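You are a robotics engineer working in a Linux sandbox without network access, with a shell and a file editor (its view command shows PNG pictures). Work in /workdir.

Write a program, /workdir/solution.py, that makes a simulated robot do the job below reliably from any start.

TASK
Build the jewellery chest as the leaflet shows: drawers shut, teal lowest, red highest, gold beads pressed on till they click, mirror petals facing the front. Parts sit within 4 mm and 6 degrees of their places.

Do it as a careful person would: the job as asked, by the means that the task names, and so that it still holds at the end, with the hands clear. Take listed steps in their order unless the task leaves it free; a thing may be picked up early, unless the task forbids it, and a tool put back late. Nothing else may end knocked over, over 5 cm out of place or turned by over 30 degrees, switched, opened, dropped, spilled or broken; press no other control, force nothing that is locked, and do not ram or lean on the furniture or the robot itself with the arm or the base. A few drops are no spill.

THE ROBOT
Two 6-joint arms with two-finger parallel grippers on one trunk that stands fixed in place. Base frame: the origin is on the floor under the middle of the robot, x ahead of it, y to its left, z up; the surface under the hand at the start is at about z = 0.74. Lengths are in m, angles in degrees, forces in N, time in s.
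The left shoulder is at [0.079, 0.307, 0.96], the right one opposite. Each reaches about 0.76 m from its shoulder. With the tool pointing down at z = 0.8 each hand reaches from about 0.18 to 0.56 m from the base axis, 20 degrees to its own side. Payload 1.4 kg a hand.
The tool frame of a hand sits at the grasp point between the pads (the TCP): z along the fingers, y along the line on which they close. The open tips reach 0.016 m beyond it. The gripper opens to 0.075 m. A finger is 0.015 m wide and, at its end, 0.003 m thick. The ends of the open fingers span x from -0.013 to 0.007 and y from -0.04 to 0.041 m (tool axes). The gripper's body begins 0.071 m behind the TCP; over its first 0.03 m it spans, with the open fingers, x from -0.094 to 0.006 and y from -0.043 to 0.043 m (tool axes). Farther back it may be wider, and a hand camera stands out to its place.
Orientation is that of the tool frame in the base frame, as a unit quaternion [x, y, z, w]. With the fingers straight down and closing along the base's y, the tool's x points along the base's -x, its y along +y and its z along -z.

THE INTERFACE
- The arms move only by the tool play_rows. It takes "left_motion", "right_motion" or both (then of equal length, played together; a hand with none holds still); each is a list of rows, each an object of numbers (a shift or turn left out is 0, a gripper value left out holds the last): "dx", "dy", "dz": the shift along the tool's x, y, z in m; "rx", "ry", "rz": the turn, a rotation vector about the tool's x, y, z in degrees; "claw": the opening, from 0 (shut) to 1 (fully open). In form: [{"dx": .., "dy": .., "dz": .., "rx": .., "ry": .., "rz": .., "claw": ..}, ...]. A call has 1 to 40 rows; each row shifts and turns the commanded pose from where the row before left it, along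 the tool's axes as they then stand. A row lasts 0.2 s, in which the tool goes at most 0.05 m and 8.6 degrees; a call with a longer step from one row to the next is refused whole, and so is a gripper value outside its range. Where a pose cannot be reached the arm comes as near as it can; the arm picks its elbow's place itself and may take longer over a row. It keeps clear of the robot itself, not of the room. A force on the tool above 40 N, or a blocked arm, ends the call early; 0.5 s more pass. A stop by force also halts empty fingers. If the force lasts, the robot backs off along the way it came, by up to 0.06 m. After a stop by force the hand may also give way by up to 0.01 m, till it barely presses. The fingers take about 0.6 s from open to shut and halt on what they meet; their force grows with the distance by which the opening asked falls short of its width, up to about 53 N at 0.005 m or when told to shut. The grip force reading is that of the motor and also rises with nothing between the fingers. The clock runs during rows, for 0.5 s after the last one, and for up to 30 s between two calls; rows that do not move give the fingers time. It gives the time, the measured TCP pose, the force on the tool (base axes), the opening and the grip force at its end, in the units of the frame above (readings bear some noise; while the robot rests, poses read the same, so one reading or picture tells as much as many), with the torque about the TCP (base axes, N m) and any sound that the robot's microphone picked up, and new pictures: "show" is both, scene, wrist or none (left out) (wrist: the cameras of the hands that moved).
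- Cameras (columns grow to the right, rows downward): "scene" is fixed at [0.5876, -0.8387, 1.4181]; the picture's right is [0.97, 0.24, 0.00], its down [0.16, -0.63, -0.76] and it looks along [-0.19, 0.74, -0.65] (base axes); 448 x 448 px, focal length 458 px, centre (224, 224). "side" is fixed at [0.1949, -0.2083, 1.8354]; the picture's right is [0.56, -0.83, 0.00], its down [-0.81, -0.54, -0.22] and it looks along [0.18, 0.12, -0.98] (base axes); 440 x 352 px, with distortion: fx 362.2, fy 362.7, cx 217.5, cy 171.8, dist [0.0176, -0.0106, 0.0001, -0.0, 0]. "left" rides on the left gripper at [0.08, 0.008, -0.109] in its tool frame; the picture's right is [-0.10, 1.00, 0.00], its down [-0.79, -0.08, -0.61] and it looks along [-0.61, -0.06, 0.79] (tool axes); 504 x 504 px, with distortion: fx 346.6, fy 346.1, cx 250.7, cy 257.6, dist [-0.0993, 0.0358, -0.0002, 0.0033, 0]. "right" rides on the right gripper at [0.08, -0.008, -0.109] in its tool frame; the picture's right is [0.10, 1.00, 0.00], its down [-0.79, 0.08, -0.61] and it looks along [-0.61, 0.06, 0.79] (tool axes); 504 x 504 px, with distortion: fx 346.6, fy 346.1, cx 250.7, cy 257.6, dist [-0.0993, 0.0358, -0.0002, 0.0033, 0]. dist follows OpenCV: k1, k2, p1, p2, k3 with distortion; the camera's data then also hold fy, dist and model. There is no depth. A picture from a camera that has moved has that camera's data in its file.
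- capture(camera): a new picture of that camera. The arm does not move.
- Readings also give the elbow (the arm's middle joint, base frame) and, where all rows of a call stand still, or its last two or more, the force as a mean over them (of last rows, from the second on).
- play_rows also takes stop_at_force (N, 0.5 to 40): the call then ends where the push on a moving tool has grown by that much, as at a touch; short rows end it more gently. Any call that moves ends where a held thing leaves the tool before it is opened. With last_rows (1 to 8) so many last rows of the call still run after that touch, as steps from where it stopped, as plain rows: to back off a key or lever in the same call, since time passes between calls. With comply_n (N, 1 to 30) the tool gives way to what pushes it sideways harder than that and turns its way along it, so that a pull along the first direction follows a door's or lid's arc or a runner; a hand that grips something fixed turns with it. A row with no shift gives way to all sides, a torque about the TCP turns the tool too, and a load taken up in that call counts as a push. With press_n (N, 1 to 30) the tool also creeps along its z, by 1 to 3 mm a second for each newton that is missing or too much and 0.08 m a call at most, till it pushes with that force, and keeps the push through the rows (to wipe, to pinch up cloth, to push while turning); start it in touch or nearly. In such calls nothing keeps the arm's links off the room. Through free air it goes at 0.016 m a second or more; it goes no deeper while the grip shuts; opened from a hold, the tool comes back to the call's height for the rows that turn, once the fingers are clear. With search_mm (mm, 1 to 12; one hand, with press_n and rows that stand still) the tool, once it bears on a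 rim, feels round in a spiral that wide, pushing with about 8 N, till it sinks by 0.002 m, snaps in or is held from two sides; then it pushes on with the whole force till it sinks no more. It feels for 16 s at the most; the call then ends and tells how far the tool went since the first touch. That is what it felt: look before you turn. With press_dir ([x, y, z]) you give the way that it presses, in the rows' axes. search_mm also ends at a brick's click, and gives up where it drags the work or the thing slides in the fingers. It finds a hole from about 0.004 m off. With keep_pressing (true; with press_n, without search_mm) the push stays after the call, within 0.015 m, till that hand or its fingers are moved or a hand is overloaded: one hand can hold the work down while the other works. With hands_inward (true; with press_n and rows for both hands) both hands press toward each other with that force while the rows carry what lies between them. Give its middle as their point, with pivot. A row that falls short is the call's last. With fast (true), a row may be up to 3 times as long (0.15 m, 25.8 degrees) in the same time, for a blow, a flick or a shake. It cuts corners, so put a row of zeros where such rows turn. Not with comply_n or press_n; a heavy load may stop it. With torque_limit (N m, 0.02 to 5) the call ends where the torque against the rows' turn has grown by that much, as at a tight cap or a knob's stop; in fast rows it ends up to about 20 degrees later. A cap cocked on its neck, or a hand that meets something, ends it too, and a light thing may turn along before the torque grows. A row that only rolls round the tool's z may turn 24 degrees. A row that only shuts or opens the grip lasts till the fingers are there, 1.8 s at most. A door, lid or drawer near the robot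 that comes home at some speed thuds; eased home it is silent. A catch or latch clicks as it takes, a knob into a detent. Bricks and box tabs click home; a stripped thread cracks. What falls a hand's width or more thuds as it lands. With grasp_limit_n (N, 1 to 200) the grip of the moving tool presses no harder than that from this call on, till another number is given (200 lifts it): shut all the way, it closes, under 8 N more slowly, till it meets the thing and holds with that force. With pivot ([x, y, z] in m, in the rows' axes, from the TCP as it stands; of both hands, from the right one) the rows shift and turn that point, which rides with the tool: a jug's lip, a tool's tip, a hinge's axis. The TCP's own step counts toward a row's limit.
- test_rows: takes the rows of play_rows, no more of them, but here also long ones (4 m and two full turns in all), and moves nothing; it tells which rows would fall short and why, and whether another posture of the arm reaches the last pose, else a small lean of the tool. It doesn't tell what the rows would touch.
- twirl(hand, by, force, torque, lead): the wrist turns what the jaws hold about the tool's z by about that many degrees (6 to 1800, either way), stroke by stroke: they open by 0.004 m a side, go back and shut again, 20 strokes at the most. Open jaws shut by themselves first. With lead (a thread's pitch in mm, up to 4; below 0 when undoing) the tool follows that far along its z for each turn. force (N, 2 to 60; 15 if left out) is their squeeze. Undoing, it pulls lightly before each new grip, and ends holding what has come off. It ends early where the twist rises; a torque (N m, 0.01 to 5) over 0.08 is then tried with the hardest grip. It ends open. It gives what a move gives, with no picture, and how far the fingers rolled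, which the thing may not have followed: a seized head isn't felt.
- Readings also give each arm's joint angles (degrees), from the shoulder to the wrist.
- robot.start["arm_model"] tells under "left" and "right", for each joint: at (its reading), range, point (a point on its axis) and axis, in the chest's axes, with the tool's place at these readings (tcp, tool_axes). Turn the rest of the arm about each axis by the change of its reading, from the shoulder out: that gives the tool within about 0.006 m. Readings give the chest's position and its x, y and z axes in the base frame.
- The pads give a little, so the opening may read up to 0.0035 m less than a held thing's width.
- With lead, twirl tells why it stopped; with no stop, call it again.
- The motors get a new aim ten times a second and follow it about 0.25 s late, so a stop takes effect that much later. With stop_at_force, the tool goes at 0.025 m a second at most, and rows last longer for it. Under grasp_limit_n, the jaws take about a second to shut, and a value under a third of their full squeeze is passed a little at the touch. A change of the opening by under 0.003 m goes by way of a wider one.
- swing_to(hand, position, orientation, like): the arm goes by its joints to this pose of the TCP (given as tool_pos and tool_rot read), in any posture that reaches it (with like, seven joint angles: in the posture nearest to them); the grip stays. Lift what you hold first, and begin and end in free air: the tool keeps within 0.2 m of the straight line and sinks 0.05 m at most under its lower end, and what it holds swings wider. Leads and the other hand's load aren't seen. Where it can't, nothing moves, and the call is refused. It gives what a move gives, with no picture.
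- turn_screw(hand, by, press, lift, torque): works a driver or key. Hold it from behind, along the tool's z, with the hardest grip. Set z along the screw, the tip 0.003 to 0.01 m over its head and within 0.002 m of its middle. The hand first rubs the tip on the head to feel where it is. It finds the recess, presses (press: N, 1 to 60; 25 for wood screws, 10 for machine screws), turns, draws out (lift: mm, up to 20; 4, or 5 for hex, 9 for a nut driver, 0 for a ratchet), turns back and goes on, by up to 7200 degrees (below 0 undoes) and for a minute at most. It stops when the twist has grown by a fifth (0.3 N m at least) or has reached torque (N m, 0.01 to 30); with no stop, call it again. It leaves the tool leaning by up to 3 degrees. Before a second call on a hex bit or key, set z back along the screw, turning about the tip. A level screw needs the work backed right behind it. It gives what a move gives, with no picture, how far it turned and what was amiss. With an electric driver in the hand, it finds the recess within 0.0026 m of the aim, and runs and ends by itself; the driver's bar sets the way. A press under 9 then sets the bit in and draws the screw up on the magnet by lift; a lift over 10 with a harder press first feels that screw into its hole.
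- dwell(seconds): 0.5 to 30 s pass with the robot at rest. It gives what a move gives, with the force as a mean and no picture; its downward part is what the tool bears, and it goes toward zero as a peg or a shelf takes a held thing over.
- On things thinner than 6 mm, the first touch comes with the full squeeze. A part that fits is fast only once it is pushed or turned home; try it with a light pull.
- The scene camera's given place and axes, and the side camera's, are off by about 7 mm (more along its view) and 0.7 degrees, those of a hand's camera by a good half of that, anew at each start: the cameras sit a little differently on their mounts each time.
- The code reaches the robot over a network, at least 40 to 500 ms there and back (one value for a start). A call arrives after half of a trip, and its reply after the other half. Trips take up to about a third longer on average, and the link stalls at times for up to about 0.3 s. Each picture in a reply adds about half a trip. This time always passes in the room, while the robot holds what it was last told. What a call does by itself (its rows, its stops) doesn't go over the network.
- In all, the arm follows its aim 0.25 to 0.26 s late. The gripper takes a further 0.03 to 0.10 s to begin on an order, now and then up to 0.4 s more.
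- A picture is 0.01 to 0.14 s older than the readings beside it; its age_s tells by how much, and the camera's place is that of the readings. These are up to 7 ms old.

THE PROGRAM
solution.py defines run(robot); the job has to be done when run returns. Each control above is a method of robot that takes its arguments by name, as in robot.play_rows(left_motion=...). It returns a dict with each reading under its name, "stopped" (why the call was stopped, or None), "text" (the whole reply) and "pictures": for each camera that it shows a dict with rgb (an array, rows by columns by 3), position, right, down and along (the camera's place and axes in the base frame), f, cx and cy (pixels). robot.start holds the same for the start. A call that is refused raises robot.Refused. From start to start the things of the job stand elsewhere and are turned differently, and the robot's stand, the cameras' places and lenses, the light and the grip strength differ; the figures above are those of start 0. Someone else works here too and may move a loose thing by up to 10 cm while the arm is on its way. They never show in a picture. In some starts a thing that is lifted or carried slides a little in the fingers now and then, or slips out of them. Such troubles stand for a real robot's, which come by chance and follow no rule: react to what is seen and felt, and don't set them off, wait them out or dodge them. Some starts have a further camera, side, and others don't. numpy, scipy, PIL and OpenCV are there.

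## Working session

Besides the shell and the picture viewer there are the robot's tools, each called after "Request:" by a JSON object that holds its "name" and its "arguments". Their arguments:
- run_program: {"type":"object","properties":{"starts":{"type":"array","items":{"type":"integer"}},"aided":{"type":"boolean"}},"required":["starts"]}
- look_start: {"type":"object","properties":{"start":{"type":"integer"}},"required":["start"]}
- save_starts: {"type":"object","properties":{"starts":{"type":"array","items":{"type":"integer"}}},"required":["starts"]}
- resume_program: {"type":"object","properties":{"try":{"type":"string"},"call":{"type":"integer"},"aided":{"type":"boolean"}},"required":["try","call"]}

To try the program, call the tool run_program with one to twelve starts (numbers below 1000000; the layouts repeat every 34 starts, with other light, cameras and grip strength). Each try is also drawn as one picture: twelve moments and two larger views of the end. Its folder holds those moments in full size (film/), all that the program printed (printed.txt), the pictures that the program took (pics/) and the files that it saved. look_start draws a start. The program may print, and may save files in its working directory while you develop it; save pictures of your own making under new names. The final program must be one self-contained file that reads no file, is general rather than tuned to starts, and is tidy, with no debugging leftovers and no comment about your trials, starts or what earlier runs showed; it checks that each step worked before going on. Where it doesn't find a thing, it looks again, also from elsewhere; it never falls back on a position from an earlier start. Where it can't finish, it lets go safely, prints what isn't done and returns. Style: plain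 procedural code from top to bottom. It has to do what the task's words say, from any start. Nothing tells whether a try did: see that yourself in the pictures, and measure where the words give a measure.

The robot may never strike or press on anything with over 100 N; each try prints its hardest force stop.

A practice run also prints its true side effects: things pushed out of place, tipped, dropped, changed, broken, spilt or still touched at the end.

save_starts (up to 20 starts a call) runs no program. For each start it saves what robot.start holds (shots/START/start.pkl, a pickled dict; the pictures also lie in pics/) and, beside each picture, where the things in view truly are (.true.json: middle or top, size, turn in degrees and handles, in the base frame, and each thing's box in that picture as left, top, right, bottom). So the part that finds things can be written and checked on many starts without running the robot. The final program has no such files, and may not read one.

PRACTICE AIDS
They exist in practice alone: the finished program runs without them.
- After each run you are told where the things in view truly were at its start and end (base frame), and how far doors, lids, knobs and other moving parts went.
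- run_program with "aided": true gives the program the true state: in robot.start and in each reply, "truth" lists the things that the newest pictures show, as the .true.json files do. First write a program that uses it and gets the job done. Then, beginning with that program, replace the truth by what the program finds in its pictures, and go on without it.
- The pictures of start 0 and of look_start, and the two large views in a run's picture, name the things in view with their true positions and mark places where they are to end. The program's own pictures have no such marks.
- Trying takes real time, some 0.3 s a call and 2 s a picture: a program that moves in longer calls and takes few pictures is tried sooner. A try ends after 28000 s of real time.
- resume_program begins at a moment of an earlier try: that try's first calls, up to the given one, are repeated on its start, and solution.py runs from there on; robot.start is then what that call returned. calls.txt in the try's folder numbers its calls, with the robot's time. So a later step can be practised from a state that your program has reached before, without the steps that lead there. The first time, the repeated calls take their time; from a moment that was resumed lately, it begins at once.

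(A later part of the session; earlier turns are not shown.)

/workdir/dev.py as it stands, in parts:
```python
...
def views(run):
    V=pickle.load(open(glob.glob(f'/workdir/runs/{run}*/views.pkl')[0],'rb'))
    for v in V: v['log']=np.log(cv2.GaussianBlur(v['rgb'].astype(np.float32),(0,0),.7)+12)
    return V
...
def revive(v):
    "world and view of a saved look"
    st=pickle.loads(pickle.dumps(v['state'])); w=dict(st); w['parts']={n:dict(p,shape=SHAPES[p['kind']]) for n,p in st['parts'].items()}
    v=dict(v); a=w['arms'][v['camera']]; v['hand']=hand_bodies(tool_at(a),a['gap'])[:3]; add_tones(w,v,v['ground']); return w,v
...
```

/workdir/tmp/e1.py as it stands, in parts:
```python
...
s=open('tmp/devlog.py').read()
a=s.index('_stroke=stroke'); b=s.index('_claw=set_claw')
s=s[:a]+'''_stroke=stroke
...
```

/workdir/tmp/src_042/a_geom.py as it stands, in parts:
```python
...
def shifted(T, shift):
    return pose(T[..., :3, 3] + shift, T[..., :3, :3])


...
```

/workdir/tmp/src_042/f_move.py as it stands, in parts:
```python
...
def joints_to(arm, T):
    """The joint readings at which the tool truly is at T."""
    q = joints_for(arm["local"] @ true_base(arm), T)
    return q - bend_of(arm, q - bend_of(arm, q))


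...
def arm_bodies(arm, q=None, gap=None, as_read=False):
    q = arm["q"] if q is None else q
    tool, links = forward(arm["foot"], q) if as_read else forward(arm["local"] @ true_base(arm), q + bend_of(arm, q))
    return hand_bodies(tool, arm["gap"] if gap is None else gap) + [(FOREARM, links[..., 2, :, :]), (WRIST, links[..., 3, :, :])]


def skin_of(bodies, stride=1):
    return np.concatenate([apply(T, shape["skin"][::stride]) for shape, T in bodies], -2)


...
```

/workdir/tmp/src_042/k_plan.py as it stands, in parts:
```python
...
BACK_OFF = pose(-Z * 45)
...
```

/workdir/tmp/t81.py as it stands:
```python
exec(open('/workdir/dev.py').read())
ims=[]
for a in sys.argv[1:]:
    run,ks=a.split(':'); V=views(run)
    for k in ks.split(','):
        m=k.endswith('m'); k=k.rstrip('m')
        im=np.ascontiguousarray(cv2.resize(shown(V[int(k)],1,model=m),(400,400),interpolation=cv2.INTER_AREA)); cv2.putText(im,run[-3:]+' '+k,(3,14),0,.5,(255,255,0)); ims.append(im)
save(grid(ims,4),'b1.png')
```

Request:
{"name": "run_program", "arguments": {"starts": [282,284,287,288,292,293,294,297,298,301,303,305]}}

```text
start 282: the program ran to its end; ended at 1356 s after 598 calls; force stops 0; side effects: none; picture: runs/044_start282/film.png
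truly, at the start (base frame, m): chest side panel middle [0.58, 0.132, 0.816], turned 0.0 degrees; chest side panel middle [0.58, 0.19, 0.816], turned 0.0 degrees; chest back panel middle [0.58, 0.251, 0.816], turned 0.0 degrees; marble chest top middle [0.545, 0.364, 0.759], turned -104.0 degrees; teal chest drawer middle [0.453, -0.165, 0.765], turned -90.0 degrees; purple chest drawer middle [0.583, -0.165, 0.765], turned -90.0 degrees; red chest drawer middle [0.583, -0.295, 0.765], turned -90.0 degrees; tall crest petal middle [0.441, 0.134, 0.791], turned 0.0 degrees; short crest petal middle [0.44, 0.192, 0.779], turned 0.0 degrees; short crest petal middle [0.44, 0.25, 0.779], turned 0.0 degrees; gold drawer bead middle [0.445, -0.265, 0.755], turned -90.0 degrees; gold drawer bead middle [0.455, -0.309, 0.755], turned -70.0 degrees; gold drawer bead middle [0.445, -0.365, 0.755], turned -90.0 degrees; grey project board middle [0.505, 0.0, 0.753], turned -90.0 degrees; marble chest plinth middle [0.553, 0.0, 0.759], turned -90.0 degrees
truly, at the end (base frame, m): chest side panel middle [0.556, 0.041, 0.82], turned 0.0 degrees; chest side panel middle [0.556, -0.04, 0.82], turned -180.0 degrees; chest back panel middle [0.591, 0.0, 0.82], turned -90.0 degrees; marble chest top middle [0.557, 0.0, 0.889], turned -90.0 degrees; teal chest drawer middle [0.545, 0.001, 0.787], turned -90.0 degrees; purple chest drawer middle [0.545, 0.001, 0.823], turned -90.0 degrees; red chest drawer middle [0.545, -0.001, 0.859], turned -90.0 degrees; tall crest petal middle [0.573, -0.001, 0.929], turned -91.0 degrees; short crest petal middle [0.573, -0.036, 0.917], turned -89.0 degrees; short crest petal middle [0.573, 0.036, 0.917], turned -89.0 degrees; gold drawer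 bead middle [0.505, 0.001, 0.787], turned 90.0 degrees; gold drawer bead middle [0.505, -0.001, 0.859], turned 90.0 degrees; gold drawer bead middle [0.505, 0.001, 0.823], turned 90.0 degrees
The chest is built.

start 284: the program ran to its end; ended at 1469 s after 641 calls; force stops 0; side effects: none; picture: runs/044_start284/film.png
truly, at the start (base frame, m): chest side panel middle [0.58, 0.232, 0.816], turned 0.0 degrees; chest side panel middle [0.58, 0.29, 0.816], turned 0.0 degrees; chest back panel middle [0.58, 0.351, 0.816], turned 0.0 degrees; marble chest top middle [0.417, 0.435, 0.759], turned -28.0 degrees; teal chest drawer middle [0.453, -0.065, 0.765], turned -90.0 degrees; purple chest drawer middle [0.583, -0.065, 0.765], turned -90.0 degrees; red chest drawer middle [0.583, -0.195, 0.765], turned -90.0 degrees; tall crest petal middle [0.441, 0.234, 0.791], turned 0.0 degrees; short crest petal middle [0.44, 0.292, 0.779], turned 0.0 degrees; short crest petal middle [0.44, 0.35, 0.779], turned 0.0 degrees; gold drawer bead middle [0.425, -0.156, 0.755], turned -13.0 degrees; gold drawer bead middle [0.445, -0.215, 0.755], turned -90.0 degrees; gold drawer bead middle [0.442, -0.277, 0.755], turned 85.0 degrees
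truly, at the end (base frame, m): chest side panel middle [0.556, 0.141, 0.82], turned 0.0 degrees; chest side panel middle [0.556, 0.06, 0.82], turned -180.0 degrees; chest back panel middle [0.591, 0.1, 0.82], turned -90.0 degrees; marble chest top middle [0.557, 0.101, 0.889], turned -90.0 degrees; teal chest drawer middle [0.545, 0.101, 0.787], turned -90.0 degrees; purple chest drawer middle [0.545, 0.1, 0.823], turned -90.0 degrees; red chest drawer middle [0.545, 0.1, 0.859], turned -90.0 degrees; tall crest petal middle [0.573, 0.1, 0.929], turned -90.0 degrees; short crest petal middle [0.573, 0.064, 0.917], turned -90.0 degrees; short crest petal middle [0.573, 0.137, 0.917], turned -91.0 degrees; gold drawer bead middle [0.505, 0.1, 0.823], turned 90.0 degrees; gold drawer bead middle [0.505, 0.101, 0.787], turned 90.0 degrees; gold drawer bead middle [0.505, 0.1, 0.859], turned -90.0 degrees
The chest is built.

start 287: the program ran to its end; ended at 1368 s after 613 calls; force stops 0; side effects: none; picture: runs/044_start287/film.png
truly, at the start (base frame, m): chest side panel middle [0.53, 0.031, 0.816], turned 0.0 degrees; chest side panel middle [0.53, 0.089, 0.816], turned 0.0 degrees; chest back panel middle [0.53, 0.151, 0.816], turned 0.0 degrees; marble chest top middle [0.51, 0.283, 0.759], turned -77.0 degrees; teal chest drawer middle [0.403, -0.265, 0.765], turned -90.0 degrees; purple chest drawer middle [0.533, -0.265, 0.765], turned -90.0 degrees; red chest drawer middle [0.533, -0.395, 0.765], turned -90.0 degrees; tall crest petal middle [0.391, 0.034, 0.791], turned 0.0 degrees; short crest petal middle [0.39, 0.092, 0.779], turned 0.0 degrees; short crest petal middle [0.39, 0.15, 0.779], turned 0.0 degrees; gold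 drawer bead middle [0.395, -0.365, 0.755], turned -90.0 degrees; gold drawer bead middle [0.412, -0.4, 0.755], turned 155.0 degrees; gold drawer bead middle [0.395, -0.465, 0.755], turned -90.0 degrees; grey project board middle [0.455, -0.1, 0.753], turned -90.0 degrees; marble chest plinth middle [0.503, -0.1, 0.759], turned -90.0 degrees
truly, at the end (base frame, m): chest side panel middle [0.506, -0.06, 0.82], turned 0.0 degrees; chest side panel middle [0.506, -0.14, 0.82], turned -180.0 degrees; chest back panel middle [0.541, -0.1, 0.82], turned -90.0 degrees; marble chest top middle [0.507, -0.1, 0.889], turned -90.0 degrees; teal chest drawer middle [0.495, -0.101, 0.787], turned -90.0 degrees; red chest drawer middle [0.495, -0.101, 0.859], turned -90.0 degrees; tall crest petal middle [0.524, -0.101, 0.929], turned -90.0 degrees; short crest petal middle [0.523, -0.136, 0.917], turned -90.0 degrees; short crest petal middle [0.523, -0.064, 0.917], turned -89.0 degrees; gold drawer bead middle [0.455, -0.101, 0.787], turned 90.0 degrees; gold drawer bead middle [0.454, -0.101, 0.859], turned -90.0 degrees
The chest is built.

start 288: the program ran to its end; ended at 440 s after 170 calls; force stops 0; side effects: none; picture: runs/044_start288/film.png
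truly, at the start (base frame, m): chest side panel middle [0.53, 0.081, 0.816], turned 0.0 degrees; chest side panel middle [0.53, 0.139, 0.816], turned 0.0 degrees; chest back panel middle [0.53, 0.201, 0.816], turned 0.0 degrees; marble chest top middle [0.456, 0.369, 0.759], turned -107.0 degrees; teal chest drawer middle [0.403, -0.215, 0.765], turned -90.0 degrees; purple chest drawer middle [0.533, -0.215, 0.765], turned -90.0 degrees; red chest drawer middle [0.533, -0.345, 0.765], turned -90.0 degrees; tall crest petal middle [0.391, 0.084, 0.791], turned 0.0 degrees; short crest petal middle [0.39, 0.142, 0.779], turned 0.0 degrees; short crest petal middle [0.39, 0.2, 0.779], turned 0.0 degrees; gold drawer bead middle [0.407, -0.309, 0.755], turned -159.0 degrees; gold drawer bead middle [0.395, -0.365, 0.755], turned -90.0 degrees; gold drawer bead middle [0.395, -0.415, 0.755], turned -90.0 degrees; grey project board middle [0.455, -0.05, 0.753], turned -90.0 degrees; marble chest plinth middle [0.503, -0.05, 0.759], turned -90.0 degrees
truly, at the end (base frame, m): chest side panel middle [0.504, -0.01, 0.82], turned 0.0 degrees; chest side panel middle [0.504, -0.091, 0.82], turned 180.0 degrees; chest back panel middle [0.594, -0.127, 0.766], turned 153.0 degrees; marble chest top middle [0.456, 0.369, 0.759], turned -107.0 degrees; teal chest drawer middle [0.403, -0.215, 0.765], turned -90.0 degrees; purple chest drawer middle [0.533, -0.215, 0.765], turned -90.0 degrees; red chest drawer middle [0.533, -0.345, 0.765], turned -90.0 degrees; tall crest petal middle [0.391, 0.084, 0.791], turned 0.0 degrees; short crest petal middle [0.39, 0.142, 0.779], turned 0.0 degrees; short crest petal middle [0.39, 0.2, 0.779], turned 0.0 degrees; gold drawer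 bead middle [0.407, -0.309, 0.755], turned -159.0 degrees; gold drawer bead middle [0.395, -0.365, 0.755], turned -90.0 degrees; gold drawer bead middle [0.395, -0.415, 0.755], turned -90.0 degrees
Not done: back panel, top, teal drawer, purple drawer, red drawer, first bead, second bead, third bead, first short petal, second short petal, tall petal

start 292: the program ran to its end; ended at 1293 s after 604 calls; force stops 0; side effects: none; picture: runs/044_start292/film.png
truly, at the start (base frame, m): chest side panel middle [0.53, 0.031, 0.816], turned 0.0 degrees; chest side panel middle [0.53, 0.089, 0.816], turned 0.0 degrees; chest back panel middle [0.53, 0.151, 0.816], turned 0.0 degrees; marble chest top middle [0.481, 0.286, 0.759], turned 170.0 degrees; teal chest drawer middle [0.403, -0.265, 0.765], turned -90.0 degrees; purple chest drawer middle [0.533, -0.265, 0.765], turned -90.0 degrees; red chest drawer middle [0.533, -0.395, 0.765], turned -90.0 degrees; tall crest petal middle [0.391, 0.034, 0.791], turned 0.0 degrees; short crest petal middle [0.39, 0.092, 0.779], turned 0.0 degrees; short crest petal middle [0.39, 0.15, 0.779], turned 0.0 degrees; gold drawer bead middle [0.395, -0.365, 0.755], turned -90.0 degrees; gold drawer bead middle [0.399, -0.401, 0.755], turned 11.0 degrees; gold drawer bead middle [0.395, -0.465, 0.755], turned -90.0 degrees; grey project board middle [0.455, -0.1, 0.753], turned -90.0 degrees; marble chest plinth middle [0.503, -0.1, 0.759], turned -90.0 degrees
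truly, at the end (base frame, m): chest side panel middle [0.506, -0.06, 0.82], turned 0.0 degrees; chest side panel middle [0.506, -0.141, 0.82], turned -180.0 degrees; chest back panel middle [0.541, -0.1, 0.82], turned 90.0 degrees; marble chest top middle [0.507, -0.101, 0.889], turned -90.0 degrees; teal chest drawer middle [0.495, -0.101, 0.787], turned -90.0 degrees; purple chest drawer middle [0.495, -0.101, 0.823], turned -90.0 degrees; red chest drawer middle [0.495, -0.101, 0.859], turned -90.0 degrees; tall crest petal middle [0.523, -0.102, 0.929], turned -90.0 degrees; short crest petal middle [0.523, -0.137, 0.917], turned -90.0 degrees; short crest petal middle [0.522, -0.065, 0.917], turned -90.0 degrees; gold drawer bead middle [0.455, -0.101, 0.823], turned -90.0 degrees; gold drawer bead middle [0.455, -0.101, 0.859], turned 90.0 degrees; gold drawer bead middle [0.454, -0.101, 0.787], turned 90.0 degrees
The chest is built.

start 293: the program ran to its end; ended at 1866 s after 733 calls; force stops 0; side effects: none; picture: runs/044_start293/film.png
truly, at the start (base frame, m): chest side panel middle [0.53, 0.081, 0.816], turned 0.0 degrees; chest side panel middle [0.53, 0.139, 0.816], turned 0.0 degrees; chest back panel middle [0.53, 0.201, 0.816], turned 0.0 degrees; marble chest top middle [0.532, 0.376, 0.759], turned 151.0 degrees; teal chest drawer middle [0.403, -0.215, 0.765], turned -90.0 degrees; purple chest drawer middle [0.533, -0.215, 0.765], turned -90.0 degrees; red chest drawer middle [0.533, -0.345, 0.765], turned -90.0 degrees; tall crest petal middle [0.391, 0.084, 0.791], turned 0.0 degrees; short crest petal middle [0.39, 0.142, 0.779], turned 0.0 degrees; short crest petal middle [0.39, 0.2, 0.779],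 turned 0.0 degrees; gold drawer bead middle [0.377, -0.32, 0.755], turned -149.0 degrees; gold drawer bead middle [0.395, -0.365, 0.755], turned -90.0 degrees; gold drawer bead middle [0.395, -0.415, 0.755], turned -90.0 degrees; grey project board middle [0.455, -0.05, 0.753], turned -90.0 degrees; marble chest plinth middle [0.503, -0.05, 0.759], turned -90.0 degrees
truly, at the end (base frame, m): chest side panel middle [0.491, -0.001, 0.82], turned 1.0 degrees; chest side panel middle [0.492, -0.082, 0.82], turned -179.0 degrees; chest back panel middle [0.527, -0.041, 0.82], turned -89.0 degrees; marble chest top middle [0.493, -0.041, 0.889], turned -89.0 degrees; teal chest drawer middle [0.481, -0.042, 0.787], turned -89.0 degrees; purple chest drawer middle [0.481, -0.041, 0.823], turned -89.0 degrees; red chest drawer middle [0.48, -0.042, 0.859], turned -89.0 degrees; tall crest petal middle [0.539, 0.054, 0.773], turned 130.0 degrees; short crest petal middle [0.51, -0.078, 0.917], turned -89.0 degrees; short crest petal middle [0.508, -0.005, 0.917], turned -89.0 degrees; gold drawer bead middle [0.441, -0.042, 0.823], turned 91.0 degrees; gold drawer bead middle [0.44, -0.042, 0.859], turned 91.0 degrees; gold drawer bead middle [0.44, -0.043, 0.787], turned 91.0 degrees
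Not done: tall petal
The chest is built.

start 294: the program ran to its end; ended at 1683 s after 676 calls; force stops 0; side effects: none; picture: runs/044_start294/film.png
truly, at the start (base frame, m): chest side panel middle [0.53, 0.131, 0.816], turned 0.0 degrees; chest side panel middle [0.53, 0.189, 0.816], turned 0.0 degrees; chest back panel middle [0.53, 0.251, 0.816], turned 0.0 degrees; marble chest top middle [0.538, 0.337, 0.759], turned -66.0 degrees; teal chest drawer middle [0.403, -0.165, 0.765], turned -90.0 degrees; purple chest drawer middle [0.533, -0.165, 0.765], turned -90.0 degrees; red chest drawer middle [0.533, -0.295, 0.765], turned -90.0 degrees; tall crest petal middle [0.391, 0.134, 0.791], turned 0.0 degrees; short crest petal middle [0.39, 0.192, 0.779], turned 0.0 degrees; short crest petal middle [0.39, 0.25, 0.779], turned 0.0 degrees; gold drawer bead middle [0.395, -0.265, 0.755], turned -90.0 degrees; gold drawer bead middle [0.395, -0.315, 0.755], turned -90.0 degrees; gold drawer bead middle [0.395, -0.365, 0.755], turned -90.0 degrees; grey project board middle [0.455, 0.0, 0.753], turned -90.0 degrees; marble chest plinth middle [0.503, 0.0, 0.759], turned -90.0 degrees
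truly, at the end (base frame, m): chest side panel middle [0.506, 0.04, 0.82], turned 0.0 degrees; chest side panel middle [0.506, -0.041, 0.82], turned -180.0 degrees; chest back panel middle [0.541, -0.001, 0.82], turned 90.0 degrees; marble chest top middle [0.507, -0.001, 0.889], turned -90.0 degrees; teal chest drawer middle [0.496, -0.001, 0.787], turned -90.0 degrees; purple chest drawer middle [0.496, -0.001, 0.823], turned -90.0 degrees; red chest drawer middle [0.496, 0.0, 0.859], turned -90.0 degrees; tall crest petal middle [0.523, -0.002, 0.929], turned -90.0 degrees; short crest petal middle [0.524, -0.037, 0.917], turned -91.0 degrees; short crest petal middle [0.523, 0.036, 0.917], turned -90.0 degrees; gold drawer bead middle [0.455, -0.001, 0.787], turned 90.0 degrees; gold drawer bead middle [0.455, -0.001, 0.823], turned -90.0 degrees; gold drawer bead middle [0.455, 0.0, 0.859], turned 90.0 degrees
The chest is built.

start 297: the program ran to its end; ended at 1273 s after 547 calls; force stops 0; side effects: none; picture: runs/044_start297/film.png
truly, at the start (base frame, m): chest side panel middle [0.53, 0.132, 0.816], turned 0.0 degrees; chest side panel middle [0.53, 0.19, 0.816], turned 0.0 degrees; chest back panel middle [0.53, 0.251, 0.816], turned 0.0 degrees; marble chest top middle [0.466, 0.41, 0.759], turned -37.0 degrees; teal chest drawer middle [0.403, -0.165, 0.765], turned -90.0 degrees; purple chest drawer middle [0.533, -0.165, 0.765], turned -90.0 degrees; red chest drawer middle [0.533, -0.295, 0.765], turned -90.0 degrees; tall crest petal middle [0.391, 0.134, 0.791], turned 0.0 degrees; short crest petal middle [0.39, 0.192, 0.779], turned 0.0 degrees; short crest petal middle [0.39, 0.25, 0.779], turned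 0.0 degrees; gold drawer bead middle [0.395, -0.265, 0.755], turned -90.0 degrees; gold drawer bead middle [0.395, -0.315, 0.755], turned -90.0 degrees; gold drawer bead middle [0.399, -0.382, 0.755], turned 11.0 degrees; grey project board middle [0.455, 0.0, 0.753], turned -90.0 degrees; marble chest plinth middle [0.503, 0.0, 0.759], turned -90.0 degrees
truly, at the end (base frame, m): chest side panel middle [0.506, 0.041, 0.82], turned 0.0 degrees; chest side panel middle [0.506, -0.04, 0.82], turned -180.0 degrees; chest back panel middle [0.541, 0.0, 0.82], turned -90.0 degrees; marble chest top middle [0.506, 0.0, 0.889], turned -90.0 degrees; teal chest drawer middle [0.495, 0.001, 0.787], turned -90.0 degrees; purple chest drawer middle [0.495, 0.001, 0.823], turned -90.0 degrees; red chest drawer middle [0.495, 0.001, 0.859], turned -90.0 degrees; tall crest petal middle [0.522, -0.001, 0.929], turned -90.0 degrees; short crest petal middle [0.522, -0.036, 0.917], turned -90.0 degrees; short crest petal middle [0.522, 0.037, 0.917], turned -90.0 degrees; gold drawer bead middle [0.455, 0.001, 0.787], turned 90.0 degrees; gold drawer bead middle [0.455, 0.001, 0.823], turned 90.0 degrees; gold drawer bead middle [0.455, 0.001, 0.859], turned -90.0 degrees
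The chest is built.

start 298: the program ran to its end; ended at 1216 s after 581 calls; force stops 0; side effects: none; picture: runs/044_start298/film.png
truly, at the start (base frame, m): chest side panel middle [0.53, 0.081, 0.816], turned 0.0 degrees; chest side panel middle [0.53, 0.139, 0.816], turned 0.0 degrees; chest back panel middle [0.53, 0.201, 0.816], turned 0.0 degrees; marble chest top middle [0.496, 0.333, 0.759], turned 22.0 degrees; teal chest drawer middle [0.403, -0.215, 0.765], turned -90.0 degrees; purple chest drawer middle [0.533, -0.215, 0.765], turned -90.0 degrees; red chest drawer middle [0.533, -0.345, 0.765], turned -90.0 degrees; tall crest petal middle [0.391, 0.084, 0.791], turned 0.0 degrees; short crest petal middle [0.39, 0.142, 0.779], turned 0.0 degrees; short crest petal middle [0.39, 0.2, 0.779], turned 0.0 degrees; gold drawer bead middle [0.408, -0.309, 0.755], turned 156.0 degrees; gold drawer bead middle [0.412, -0.373, 0.755], turned -157.0 degrees; gold drawer bead middle [0.395, -0.415, 0.755], turned -90.0 degrees; grey project board middle [0.455, -0.05, 0.753], turned -90.0 degrees; marble chest plinth middle [0.503, -0.05, 0.759], turned -90.0 degrees
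truly, at the end (base frame, m): chest side panel middle [0.506, -0.01, 0.82], turned 0.0 degrees; chest side panel middle [0.506, -0.091, 0.82], turned -180.0 degrees; chest back panel middle [0.541, -0.051, 0.82], turned 90.0 degrees; marble chest top middle [0.507, -0.05, 0.889], turned -90.0 degrees; teal chest drawer middle [0.495, -0.052, 0.787], turned -90.0 degrees; purple chest drawer middle [0.496, -0.051, 0.823], turned -90.0 degrees; red chest drawer middle [0.495, -0.051, 0.859], turned -90.0 degrees; tall crest petal middle [0.523, -0.051, 0.929], turned -90.0 degrees; short crest petal middle [0.523, -0.087, 0.917], turned -90.0 degrees; short crest petal middle [0.523, -0.014, 0.917], turned -90.0 degrees; gold drawer bead middle [0.455, -0.051, 0.859], turned -90.0 degrees; gold drawer bead middle [0.455, -0.052, 0.787], turned 90.0 degrees; gold drawer bead middle [0.455, -0.051, 0.823], turned 90.0 degrees
The chest is built.

start 301: the program ran to its end; ended at 1308 s after 586 calls; force stops 0; side effects: none; picture: runs/044_start301/film.png
truly, at the start (base frame, m): chest side panel middle [0.53, 0.082, 0.816], turned 0.0 degrees; chest side panel middle [0.53, 0.14, 0.816], turned 0.0 degrees; chest back panel middle [0.53, 0.201, 0.816], turned 0.0 degrees; marble chest top middle [0.491, 0.332, 0.759], turned 138.0 degrees; teal chest drawer middle [0.403, -0.215, 0.765], turned -90.0 degrees; purple chest drawer middle [0.533, -0.215, 0.765], turned -90.0 degrees; red chest drawer middle [0.533, -0.345, 0.765], turned -90.0 degrees; tall crest petal middle [0.391, 0.084, 0.791], turned 0.0 degrees; short crest petal middle [0.39, 0.142, 0.779], turned 0.0 degrees; short crest petal middle [0.39, 0.2, 0.779],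 turned 0.0 degrees; gold drawer bead middle [0.395, -0.315, 0.755], turned -90.0 degrees; gold drawer bead middle [0.395, -0.365, 0.755], turned -90.0 degrees; gold drawer bead middle [0.395, -0.415, 0.755], turned -90.0 degrees; grey project board middle [0.455, -0.05, 0.753], turned -90.0 degrees; marble chest plinth middle [0.503, -0.05, 0.759], turned -90.0 degrees
truly, at the end (base frame, m): chest side panel middle [0.506, -0.01, 0.82], turned 0.0 degrees; chest side panel middle [0.506, -0.09, 0.82], turned 180.0 degrees; chest back panel middle [0.541, -0.05, 0.82], turned 90.0 degrees; marble chest top middle [0.507, -0.05, 0.889], turned -90.0 degrees; teal chest drawer middle [0.495, -0.05, 0.787], turned -90.0 degrees; purple chest drawer middle [0.495, -0.049, 0.823], turned -90.0 degrees; red chest drawer middle [0.494, -0.05, 0.859], turned -90.0 degrees; tall crest petal middle [0.522, -0.051, 0.929], turned -90.0 degrees; short crest petal middle [0.523, -0.086, 0.917], turned -90.0 degrees; short crest petal middle [0.522, -0.013, 0.917], turned -90.0 degrees; gold drawer bead middle [0.455, -0.05, 0.787], turned 90.0 degrees; gold drawer bead middle [0.455, -0.049, 0.823], turned -90.0 degrees; gold drawer bead middle [0.454, -0.05, 0.859], turned 90.0 degrees
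The chest is built.

start 303: the program ran to its end; ended at 1470 s after 621 calls; force stops 0; side effects: none; picture: runs/044_start303/film.png
truly, at the start (base frame, m): chest side panel middle [0.48, -0.019, 0.816], turned 0.0 degrees; chest side panel middle [0.48, 0.039, 0.816], turned 0.0 degrees; chest back panel middle [0.48, 0.101, 0.816], turned 0.0 degrees; marble chest top middle [0.439, 0.239, 0.759], turned 167.0 degrees; teal chest drawer middle [0.353, -0.315, 0.765], turned -90.0 degrees; purple chest drawer middle [0.483, -0.315, 0.765], turned -90.0 degrees; red chest drawer middle [0.483, -0.445, 0.765], turned -90.0 degrees; tall crest petal middle [0.341, -0.016, 0.791], turned 0.0 degrees; short crest petal middle [0.34, 0.042, 0.779], turned 0.0 degrees; short crest petal middle [0.34, 0.1, 0.779], turned 0.0 degrees; gold drawer bead middle [0.363, -0.409, 0.755], turned -94.0 degrees; gold drawer bead middle [0.345, -0.465, 0.755], turned -90.0 degrees; gold drawer bead middle [0.345, -0.515, 0.755], turned -90.0 degrees
truly, at the end (base frame, m): chest side panel middle [0.456, -0.11, 0.82], turned 0.0 degrees; chest side panel middle [0.456, -0.19, 0.82], turned 180.0 degrees; chest back panel middle [0.491, -0.15, 0.82], turned 90.0 degrees; marble chest top middle [0.456, -0.149, 0.889], turned -90.0 degrees; teal chest drawer middle [0.444, -0.149, 0.787], turned -89.0 degrees; purple chest drawer middle [0.445, -0.15, 0.823], turned -90.0 degrees; red chest drawer middle [0.444, -0.15, 0.859], turned -90.0 degrees; tall crest petal middle [0.472, -0.151, 0.929], turned -90.0 degrees; short crest petal middle [0.472, -0.186, 0.917], turned -90.0 degrees; short crest petal middle [0.472, -0.113, 0.917], turned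 -89.0 degrees; gold drawer bead middle [0.404, -0.15, 0.859], turned -90.0 degrees; gold drawer bead middle [0.405, -0.15, 0.823], turned -90.0 degrees; gold drawer bead middle [0.404, -0.15, 0.787], turned -89.0 degrees; marble chest plinth middle [0.454, -0.15, 0.759], turned -90.0 degrees; grey project board middle [0.405, -0.15, 0.753], turned -90.0 degrees
The chest is built.

start 305: the program ran to its end; ended at 1540 s after 632 calls; force stops 0; side effects: none; picture: runs/044_start305/film.png
truly, at the start (base frame, m): chest side panel middle [0.48, 0.031, 0.816], turned 0.0 degrees; chest side panel middle [0.48, 0.089, 0.816], turned 0.0 degrees; chest back panel middle [0.48, 0.151, 0.816], turned 0.0 degrees; marble chest top middle [0.353, 0.256, 0.759], turned -14.0 degrees; teal chest drawer middle [0.353, -0.265, 0.765], turned -90.0 degrees; purple chest drawer middle [0.483, -0.265, 0.765], turned -90.0 degrees; red chest drawer middle [0.483, -0.395, 0.765], turned -90.0 degrees; tall crest petal middle [0.341, 0.034, 0.791], turned 0.0 degrees; short crest petal middle [0.34, 0.092, 0.779], turned 0.0 degrees; short crest petal middle [0.34, 0.15, 0.779], turned 0.0 degrees; gold drawer bead middle [0.345, -0.365, 0.755], turned -90.0 degrees; gold drawer bead middle [0.357, -0.417, 0.755], turned -36.0 degrees; gold drawer bead middle [0.345, -0.465, 0.755], turned -90.0 degrees; marble chest plinth middle [0.453, -0.1, 0.759], turned -90.0 degrees; grey project board middle [0.405, -0.1, 0.753], turned -90.0 degrees; chest leaflet middle [0.709, -0.029, 0.873], turned -86.0 degrees
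truly, at the end (base frame, m): chest side panel middle [0.456, -0.06, 0.82], turned 0.0 degrees; chest side panel middle [0.456, -0.141, 0.82], turned -180.0 degrees; chest back panel middle [0.491, -0.101, 0.82], turned -90.0 degrees; marble chest top middle [0.457, -0.1, 0.889], turned -90.0 degrees; teal chest drawer middle [0.445, -0.101, 0.787], turned -90.0 degrees; purple chest drawer middle [0.445, -0.101, 0.823], turned -90.0 degrees; red chest drawer middle [0.445, -0.101, 0.859], turned -90.0 degrees; tall crest petal middle [0.473, -0.101, 0.929], turned -90.0 degrees; short crest petal middle [0.473, -0.137, 0.917], turned -90.0 degrees; short crest petal middle [0.473, -0.064, 0.917], turned -89.0 degrees; gold drawer bead middle [0.405, -0.101, 0.823], turned 90.0 degrees; gold drawer bead middle [0.405, -0.101, 0.859], turned 90.0 degrees; gold drawer bead middle [0.405, -0.101, 0.787], turned 90.0 degrees
The chest is built.
```

```bash
cd /workdir && cp -r src tmp/src_044 && ./smx 044; grep '!!' runs/044*/log.txt | grep -v snap | cut -c15-150
```

```text
282:second_si:133(hand take2 pk3 rub2 !peck) top:110(!pick find hand)
284:second_sh:84(take2 !peck) tall_peta:193(hand2 take3 pk3 rub2 !peck2)
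287:back_pane:168(!pick find hand2) first_bea:83(snap2 STOP pres)
288:back_pane:198(hand2 rub !seat find2 STOP !put !drag)
292:red_drawe:164(STOP !put find hand pres) second_be:128(take2 stea2 pk3 !peck)
293:red_drawe:129(!pick find pres) first_sho:101(take2 pk3 rub2 !peck) tall_peta:614(take4 pk3 !seat3 find6 !pick2 rub THUD2 hand !grip !find)
294:back_pane:351(hand3 take4 pk6 rub5 !peck3 !put) purple_dr:126(!pick find pres) first_bea:104(take2 pk3 !peck) third_bea:194(take3 stea2 pk3 !peck !take_aim)
297:
298:first_bea:215(take4 pk5 !snap_on3 set_ !put find) second_be:87(stea snap2 STOP)
301:second_be:96(stea snap2 STOP) third_bea:127(take2 !take_aim stea pk2)
303:first_bea:247(take4 pk8 !peck !snap_on2 set_ !put find)
305:back_pane:157(hand2 !travel !put) first_bea:74(!pick find)
287/log.txt:  906 !! None ['heard: pop']
288/log.txt: 423 !! stopped in row 9 (right hand): the held thing left the tool; the commanded pose is now the measured one ['stopped in
292/log.txt: 705 !! stopped in row 6 (right hand): the held thing left the tool; the commanded pose is now the measured one ['stopped in
293/log.txt:  1448 !! None ['heard: thud']
293/log.txt:  1656 !! None ['heard: thud']
298/log.txt: 923 !! None ['heard: pop']
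301/log.txt: 963 !! None ['heard: pop']<string>:5: SyntaxWarning: invalid escape sequence '\d'
```

```bash
cd /workdir && W=130 ./lg 044_start288 "===== back" 200 | grep -v 'claw' | awk '/ fit /{if($NF<0.6)next} {print}' | head -50; echo; W=130 ./lg 044_start293 "===== tall" 900 | grep -v 'claw\|look#' | awk '/ fit /{if($NF<0.7)next} {print}' | head -70
```

```text
231 ===== back panel
231 plan back panel 2.5s [('left', 24, 0, 95, -0.3, 0.0, -1.0, 5), ('right', -24, 0, 52, -0.0, 0.0, 1.0, 5), ('left', 0, 4, 122, 0
231 > pick back panel
 244 look#21 l  [-0.3 -0.5 -0.7 -0.1 -0.1 -0.1]
 244 fit 21 back [-0.3 0.7 0 0.1 0.1 -0.4] 0.85
252 > hand_over back panel
 267 look#22 r  [-0.7 -0.7 1.3 -0.1 -0.2 0.1]
 267 fit 22 back [0.9 1.9 -1.4 0 0.3 0.2] 0.94
 277 look#23 r UNPLACED None
 277 fit 23 back [-0.5 0.6 0.9 0.1 -0.2 -0.3] 0.84
290 > hand_over back panel
 305 look#24 l  [-0.4 2.3 -2.6 0 -0.1 0]
 305 fit 24 back [-0.5 2 -1.5 -0.6 -0.5 0.1] 1.00
 312 look#25 l  [0.9 1.4 0.8 -0.2 -0.1 0.3]
 312 fit 25 back [-0.6 -0.4 0.8 0.1 0.1 0.1] 0.89
324 > put back panel T[37 0 22 0 0 90]
 340 > take_aim back panel T[37 0 22 0 0 90]
  340 look#26 l UNPLACED None
  340 fit 26 plinth [1.6 2.3 0.4 -0.1 0 -0.1] 0.69
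  348 look#27 r  [1.2 -1.9 0.5 0 0.1 -0.1]
  348 fit 27 plinth [1.4 -0.3 -0.1 0 0.1 0.3] 0.89
  348 fit 26 27 back [0.2 -1.1 1.6 -0.1 0.5 -1.1] 0.98
 348 > peck back panel T[37 0 22 0 0 90] 2
  365 stroke l from [-1.3 0.8 6.7] tip [0.6 -0.7 -1.8] F [-0.9, 0.1, 1.7]
  365 > rub left [0 0 -1] -3
  368 pecked [0.9 -0.1 1.7 -0.2 -0.1 0.2]
 368 > drive back panel T[37 0 22 0 0 90] 0
  368 shove 3.75
  369   push [0.1 -0.3 0.2 -0.3 -0.3 0] lead [-2.2 0.6 -12.4 0.4 0.4 0.3] F [0.6, 0.1, 1.3]
  371   push [-0.1 -1 -0.3 -0.2 -0.5 0] lead [-2.1 1.5 -15.2 0.4 0.8 0.3] F [-0.5, -0.2, 2.6]
  372   push [0.4 -0.7 -0.4 -0.2 -0.5 0.1] lead [-2.6 1.7 -17.2 0.5 1 0.2] F [0.1, 0.3, 3.1]
378 > seat back panel T[37 0 22 0 0 90]
 378 look#28 r  [1.1 -1.2 0 0 0 0]
 378 fit 28 plinth [0.9 -0.3 -0.1 0 0.1 0.9] 0.88
 378 fit 28 back [0.3 0 2.2 -0.5 0.2 -0.7] 0.63
 378 inspect 4.86 [0.3 0 4.9 -0.5 0.2 -0.7]
378 < seat False 
378 > find back panel
 389 look#29 r  [-1 1.9 0.5 0.1 0.1 0.3]
 389 fit 29 back [-1.9 -1.8 -0.5 1.1 -1.1 2.9] 0.80
389 plan back panel 0.9s [('right', 0, 1, 122, 0.0, -0.7, -0.7, 29)] 
389 > pick back panel
 401 look#30 r  [-1.2 1.6 -1.2 0.1 -0.1 0.3]
 401 fit 30 back [-3.1 1.2 -1.4 0.1 -1.3 0.2] 0.74
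412 > put back panel T[37 0 22 0 0 90]
 423 !! stopped in row 9 (right hand): the held thing left the tool; the commanded pose is now the measured one ['stopped in row 9
423 < put False 
423 > find back panel
 429 look#31 r  [-0.7 0.6 -0.3 0 -0.1 0]
 429 fit 31 back [-5.9 0.9 -3.9 -0.8 12.8 -1.7] 0.72

1248 ===== tall petal
1248 plan tall petal 1.4s [('left', -7, 0, 59, 1.0, 0.0, -0.3, 5)] 
1248 > pick tall petal
 1265 fit 79 tall [0.1 0.9 0.1 1 -0.1 -2.1] 0.77
1272 > put tall petal T[20.5 0 152.5 0 0 -90]
 1288 > take_aim tall petal T[20.5 0 152.5 0 0 -90]
 1304 > take_aim tall petal T[20.5 0 152.5 0 0 -90]
  1316 fit 85 86 tall [0 -10.7 1 -0.5 1 0] 0.74
 1316 > peck tall petal T[20.5 0 152.5 0 0 -90] 3
  1330 stroke l from [0 -0.7 5.7] tip [-0.9 0.2 -8.8] F [-0.8, 0.4, 0.7]
  1330 pecked [-0.8 0.2 1.7 0.1 0.3 0]
 1330 > drive tall petal T[20.5 0 152.5 0 0 -90] 0
  1330 shove 3.68
  1331   push [-0.2 -1.1 -3.1 -0.2 0 -0.1] lead [-1.1 0.1 -10.1 0.6 0.8 0.3] F [0.0, -0.2, 1.1]
  1332   push [-0.2 -2.2 -3.2 -0.4 -0.5 -0.1] lead [-1 1.7 -13.1 0.9 1.3 0.4] F [0.7, 0.4, 1.4]
  1333   push [-0.2 -2.3 -3.6 -0.5 -0.6 -0.4] lead [-1.1 2.7 -16.3 1.2 1.6 0.7] F [-0.8, 0.9, 1.7]
  1334   push [0 -2 -3.4 -0.5 -0.7 -0.3] lead [-1.3 3.3 -18.6 1.4 1.9 0.8] F [-0.2, 0.1, 2.5]
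1341 > seat tall petal T[20.5 0 152.5 0 0 -90]
 1357 inspect 6.13 [-0.4 0.2 6.1 -0.4 -0.6 -0.4]
1357 < seat False 
1357 > find tall petal
 1368 fit 90 tall [4.9 -1.7 0.1 -0.1 0.7 -4.1] 0.74
1368 plan tall petal 1.2s [('right', 7, 0, 51, -1.0, 0.0, -0.3, 5)] 
1368 > pick tall petal
1378 < pick False 
1378 > find tall petal
 1385 fit 92 tall [-4.8 -5.4 -1.6 1.9 -1.8 -0.7] 0.73
1385 plan tall petal 1.2s [('right', -5, 0, 38, -0.9, 0.0, -0.5, 5)] 
1385 > pick tall petal
1402 > put tall petal T[20.5 0 152.5 0 0 -90]
 1408 > take_aim tall petal T[20.5 0 152.5 0 0 -90]
  1421 fit 95 tall [0.1 0.1 -4.4 -0.4 0 0] 0.74
 1421 > peck tall petal T[20.5 0 152.5 0 0 -90] 2
  1435 stroke r from [-1.1 0.8 5.4] tip [-0.7 1.2 -3.8] F [0.0, -0.3, 0.7]
  1435 > rub right [0 0 -1] -3
  1438 pecked [-1 1.5 1.4 0 -0.1 0]
 1438 > drive tall petal T[20.5 0 152.5 0 0 -90] 0
  1438 shove 3.42
  1439   push [1 0.4 -1 0.1 -0.6 -0.2] lead [-1.5 0.6 -3.1 -0.3 0.3 0] F [2.7, -0.5, 0.0]
  1440   push [2.4 0.6 -1 0.2 -1.2 -0.1] lead [-3.5 0.2 -7.7 -0.5 1.2 0] F [2.1, 0.6, 2.6]
  1441   push [2.9 1 -1.3 0.3 -1.3 -0.1] lead [-5.4 -0.6 -18 -0.9 2.7 0] F [2.6, -1.9, 5.5]
  1448 !! None ['heard: thud']
1448 > seat tall petal T[20.5 0 152.5 0 0 -90]
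 1461 inspect None [0 0 0.3 0 0 0]
1461 < seat False 
1461 > find tall petal
 1479 fit 102 tall [4.7 7.5 -0.5 0.3 0.3 7.9] 0.73
 1490 fit 103 tall [-5.6 -11.7 -2 -3.7 0.6 -11.8] 0.95
 1497 fit 104 tall [-0.5 -4.4 0.1 1.7 -1.4 -2.8] 0.93
1497 plan tall petal 1.3s None 
1497 > drag tall petal
1534 > find tall petal
 1537 fit 105 tall [1.2 -2.5 0 0 0 3.4] 0.90
 1537 fit 105 tall [0.9 -2.4 0.7 -2.5 -0.3 2.1] 0.94
 1537 fit 105 tall [-3.1 3.9 0.5 -14.5 3.8 14.6] 0.73
1537 plan tall petal 1.4s [('right', 0, -15, 20, 0.0, 1.0, 0.0, 42), ('left', -7, 0, 51, 1.0, 0.0, -0.3, 5)] 
1537 > pick tall petal
 1552 fit 106 tall [0.5 -0.9 -0.8 0.4 0.1 1.2] 0.78
1563 > hand_over tall petal
 1580 fit 107 tall [-4 -10.4 -1.3 -1.2 0.1 -0.1] 0.72
 1588 fit 108 tall [0.2 3.2 0.1 0.2 -0.2 -0.2] 0.78
1601 > put tall petal T[20.5 0 152.5 0 0 -90]
 1622 > take_aim tall petal T[20.5 0 152.5 0 0 -90]
  1637 fit 111 112 tall [-2.9 -4.1 0 -1.8 0.7 -0.2] 0.77
 1637 > peck tall petal T[20.5 0 152.5 0 0 -90] 2
  1649 stroke l from [-0.7 -0.3 5.3] tip [0.2 0.7 -9.3] F [-1.0, 0.0, 0.4]
  1649 pecked [0.3 0.6 1.2 0.2 0.1 0.4]
 1649 > drive tall petal T[20.5 0 152.5 0 0 -90] 0
  1649 shove 3.23
  1650   push [-1 -2.4 -3.5 -0.2 0 0] lead [-0.4 1.5 -9.7 0.7 0.7 0.2] F [1.7, 0.0, 0.9]
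```

```bash
cd /workdir && sed -i 's/pres\\d/pres[0-9]/' smx; W=120 ./lg 044_start293 "===== third bead" 400 | grep  'look#\|=====\|fit .* top\|fit .* plinth\|> p' | head -52; python tmp/t81.py 044_start288:27,28,29,30,31 044_start293:79,80,81
```

```text
977 ===== third bead
977 > pick third bead
 992 look#64 r  [0.6 1 0.8 0.2 0.2 0]
999 > put third bead T[-49 0 110.5 0 -90 0]
  1012 look#65 r UNPLACED None
  1019 look#66 l  [0.3 0.6 0.4 -0.1 -0.1 0]
 1040 look#67 r UNPLACED None
 1040 > peck third bead T[-49 0 110.5 0 -90 0] 2
 1065 look#68 r  [1.5 -0.9 0.5 0 0 -0.1]
 1065 fit 68 plinth [0.6 -0.8 0.2 0 0.1 0.6] 0.92
1065 ===== first short petal
1065 > pick first short petal
 1084 look#69 r  [1.6 -0.9 0.7 -0.2 0 -0.1]
1101 > put first short petal T[20.5 -36.5 152.5 0 0 -90]
  1111 look#70 r  [0 1.1 -1.2 -0.1 -0.1 -0.1]
  1111 fit 70 top [0.3 0.3 0 0 -0.1 0.4] 0.97
  1117 look#71 l  [3.6 0.3 2.1 0.1 0.1 -0.3]
  1117 fit 71 top [1.3 0.6 0.4 0.1 0 0.1] 0.62
 1117 > peck first short petal T[20.5 -36.5 152.5 0 0 -90] 2
  1139 look#72 r  [0.2 0.9 -1 -0.2 -0.1 -0.2]
  1139 fit 72 top [0.4 0.5 0 0 -0.1 0.1] 0.95
  1145 look#73 l  [0.1 2.5 -0.9 -0.1 0 0.1]
  1145 fit 73 top [1 1.8 0 -0.1 0 0] 0.81
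 1145 > peck first short petal T[20.5 -36.5 152.5 0 0 -90] 3
 1166 look#74 l  [-0.5 1.6 0.4 0 -0.1 0.1]
 1166 fit 74 top [1.1 1.6 -0.2 -0.1 0 0] 0.77
1166 ===== second short petal
1166 > pick second short petal
 1185 look#75 r  [1.5 -0.9 -0.1 0 0.1 -0.1]
1195 > put second short petal T[20.5 36.5 152.5 0 0 -90]
  1206 look#76 r UNPLACED None
  1206 fit 76 top [-0.2 -0.5 -0.1 0 -0.1 0.2] 0.96
  1211 look#77 l  [-0.4 2.2 0 0 0 0]
  1211 fit 77 top [0.8 0.1 0 0 0.1 -0.4] 0.74
 1216 > peck second short petal T[20.5 36.5 152.5 0 0 -90] 2
 1248 look#78 r  [-1.3 3.6 0.7 -0.2 0.1 -0.2]
 1248 fit 78 top [0.9 0.1 0 0 0.1 0.1] 0.68
1248 ===== tall petal
1248 > pick tall petal
 1265 look#79 l  [-1.4 -1.1 0.2 -0.1 -0.1 0]
1272 > put tall petal T[20.5 0 152.5 0 0 -90]
  1288 look#80 l UNPLACED None
  1288 fit 80 top [-0.4 0.8 -0.6 0.1 0 -0.4] 0.28
  1292 look#81 r  [-7.2 -11 -0.9 0.7 -0.2 -0.3]
  1292 fit 81 top [-0.8 1 -0.2 -0.1 0 0.5] 0.40
  1297 look#82 r UNPLACED [-7 14.6 0.4 0.1 -0.1 -0.9]
  1297 fit 82 top [-0.3 6.3 1.2 0 -0.1 -0.1] 0.36
  1301 look#83 r UNPLACED None
  1301 fit 83 top [0.9 1.1 0.7 0 -0.1 0.1] 0.25
  1304 look#84 l UNPLACED None
  1304 fit 84 top [0.6 -0.5 0.2 0 0 0.4] 0.30
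  1309 look#85 r UNPLACED None
```

View /workdir/tmp/b1.png

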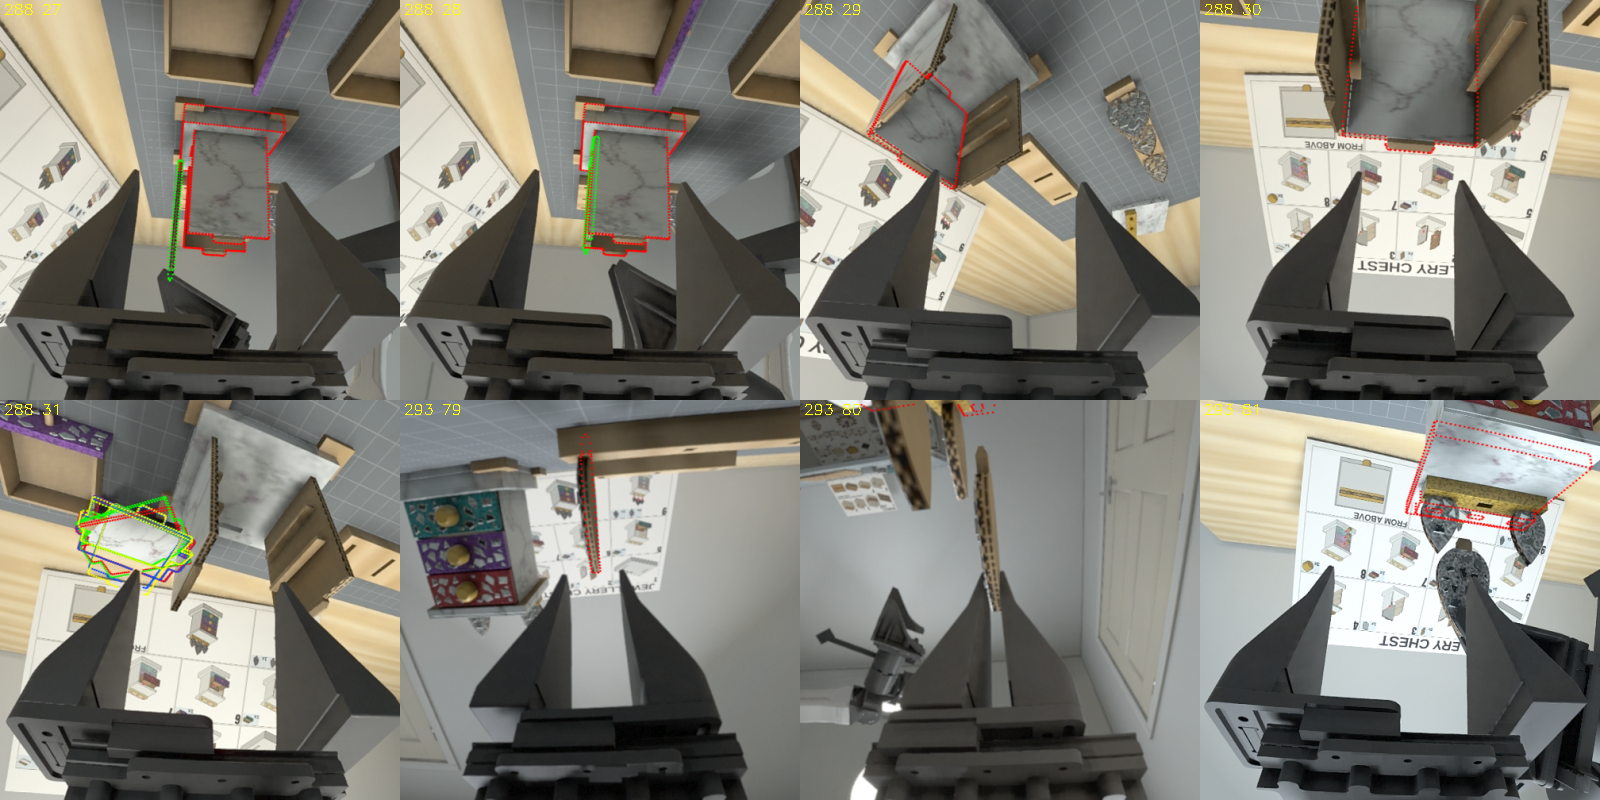

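```bash
cd /workdir && awk '/===== tall/{on=1} on' runs/044_start293/log.txt | head -16 | cut -c1-120; grep -n 'BOARD_' src/*.py | head -4; awk '$0~/t=|/' runs/044_start293/calls.txt | grep -n '12[678][0-9]\.' | head -20 | cut -c1-160; cat > tmp/t85.py <<'E'
exec(open('/workdir/dev.py').read())
V=views('044_start293'); w,v=revive(V[79]); a=w['arms']['left']; print(a['q'],v['pose'][:3,3],a['bias'],a['error'][:12])
st=w['parts']['tall petal']['tried'][-1]; T=st['pick']@st['grasp']
for P in (T@BACK_OFF,T,shifted(T,st['out'])):
    print(P[:3,3],P[:3,2],[ (s:=skin_of([b]))[s[:,2].argmin()].round() for b in arm_bodies(a,joints_to(a,P))[3:]])
E
python tmp/t85.py
```

```text
1248 ===== tall petal
1248 plan tall petal 1.4s [('left', -7, 0, 59, 1.0, 0.0, -0.3, 5)] 
1248 > pick tall petal
 1263 stroke l [2.6 -5.1 1.6 -0.2 0.3 0] 
 1265 stroke l [-0.8 0.8 -0.6 0.2 0.1 0.2] 
 1265 look#79 l  [-1.4 -1.1 0.2 -0.1 -0.1 0]
 1265 fit 79 tall [0.1 0.9 0.1 1 -0.1 -2.1] 0.77
 1265 > grip tall petal 27.50
  1268 stroke l [-0.8 0.1 -0.4 0.1 -0.2 -0.2] 
  1270 claw left 0.00 -> 6.20
1272 > put tall petal T[20.5 0 152.5 0 0 -90]
 1285 stroke l [2.6 -0.4 -8.1 -0.2 -0.6 0.2] 
 1288 stroke l [0.5 0 0.8 0 -0.2 -0.2] 
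 1288 > take_aim tall petal T[20.5 0 152.5 0 0 -90]
  1288 look#80 l UNPLACED None
  1288 fit 80 top [-0.4 0.8 -0.6 0.1 0 -0.4] 0.28
src/c_view.py:5:BOARD_MIDDLE, BOARD_HALF = (-48, 0), (155, 405)
src/g_look.py:46:    return spots, (np.abs(spots[:, :2] - BOARD_MIDDLE) - margin < BOARD_HALF).all(1)
src/l_act.py:155:    free = (spare > np.minimum(spare[0], 3) - 0.7).all(0) & (np.abs(moved[-1, ..., :2] - BOARD_MIDDLE) < BOARD_HALF).all((1, 2))
519:519 1261.0 s play_rows
520:520 1262.9 s play_rows
521:521 1265.1 s play_rows
522:522 1265.5 s capture
523:523 1268.2 s play_rows
524:524 1270.0 s play_rows
525:525 1272.3 s play_rows
526:526 1281.8 s play_rows
527:527 1282.9 s play_rows
528:528 1285.1 s play_rows
529:529 1287.8 s play_rows
530:530 1288.2 s capture
[-53.55  27.89  65.56 -65.31  48.51 -18.38] [-285.49  153.22   33.13] [ 0.11  0.43  1.11 -1.77 -0.11  0.67] [-0.15  0.6  -0.72 -3.3   0.54 -1.71  0.    0.03  0.05  0.33  1.42 -0.  ]
[-163.47  138.36   83.57] [ 0.96 -0.04 -0.27] [array([-288.,  162.,   10.]), array([-361.,  152.,  164.]), array([-332.,  112.,  124.])]
[-120.13  136.5    71.62] [ 0.96 -0.04 -0.27] [array([-244.,  160.,   -2.]), array([-319.,  146.,  149.]), array([-282.,  106.,  113.])]
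[-120.13  136.5   103.62] [ 0.96 -0.04 -0.27] [array([-244.,  160.,   30.]), array([-362.,  193.,  179.]), array([-282.,  106.,  145.])]
```

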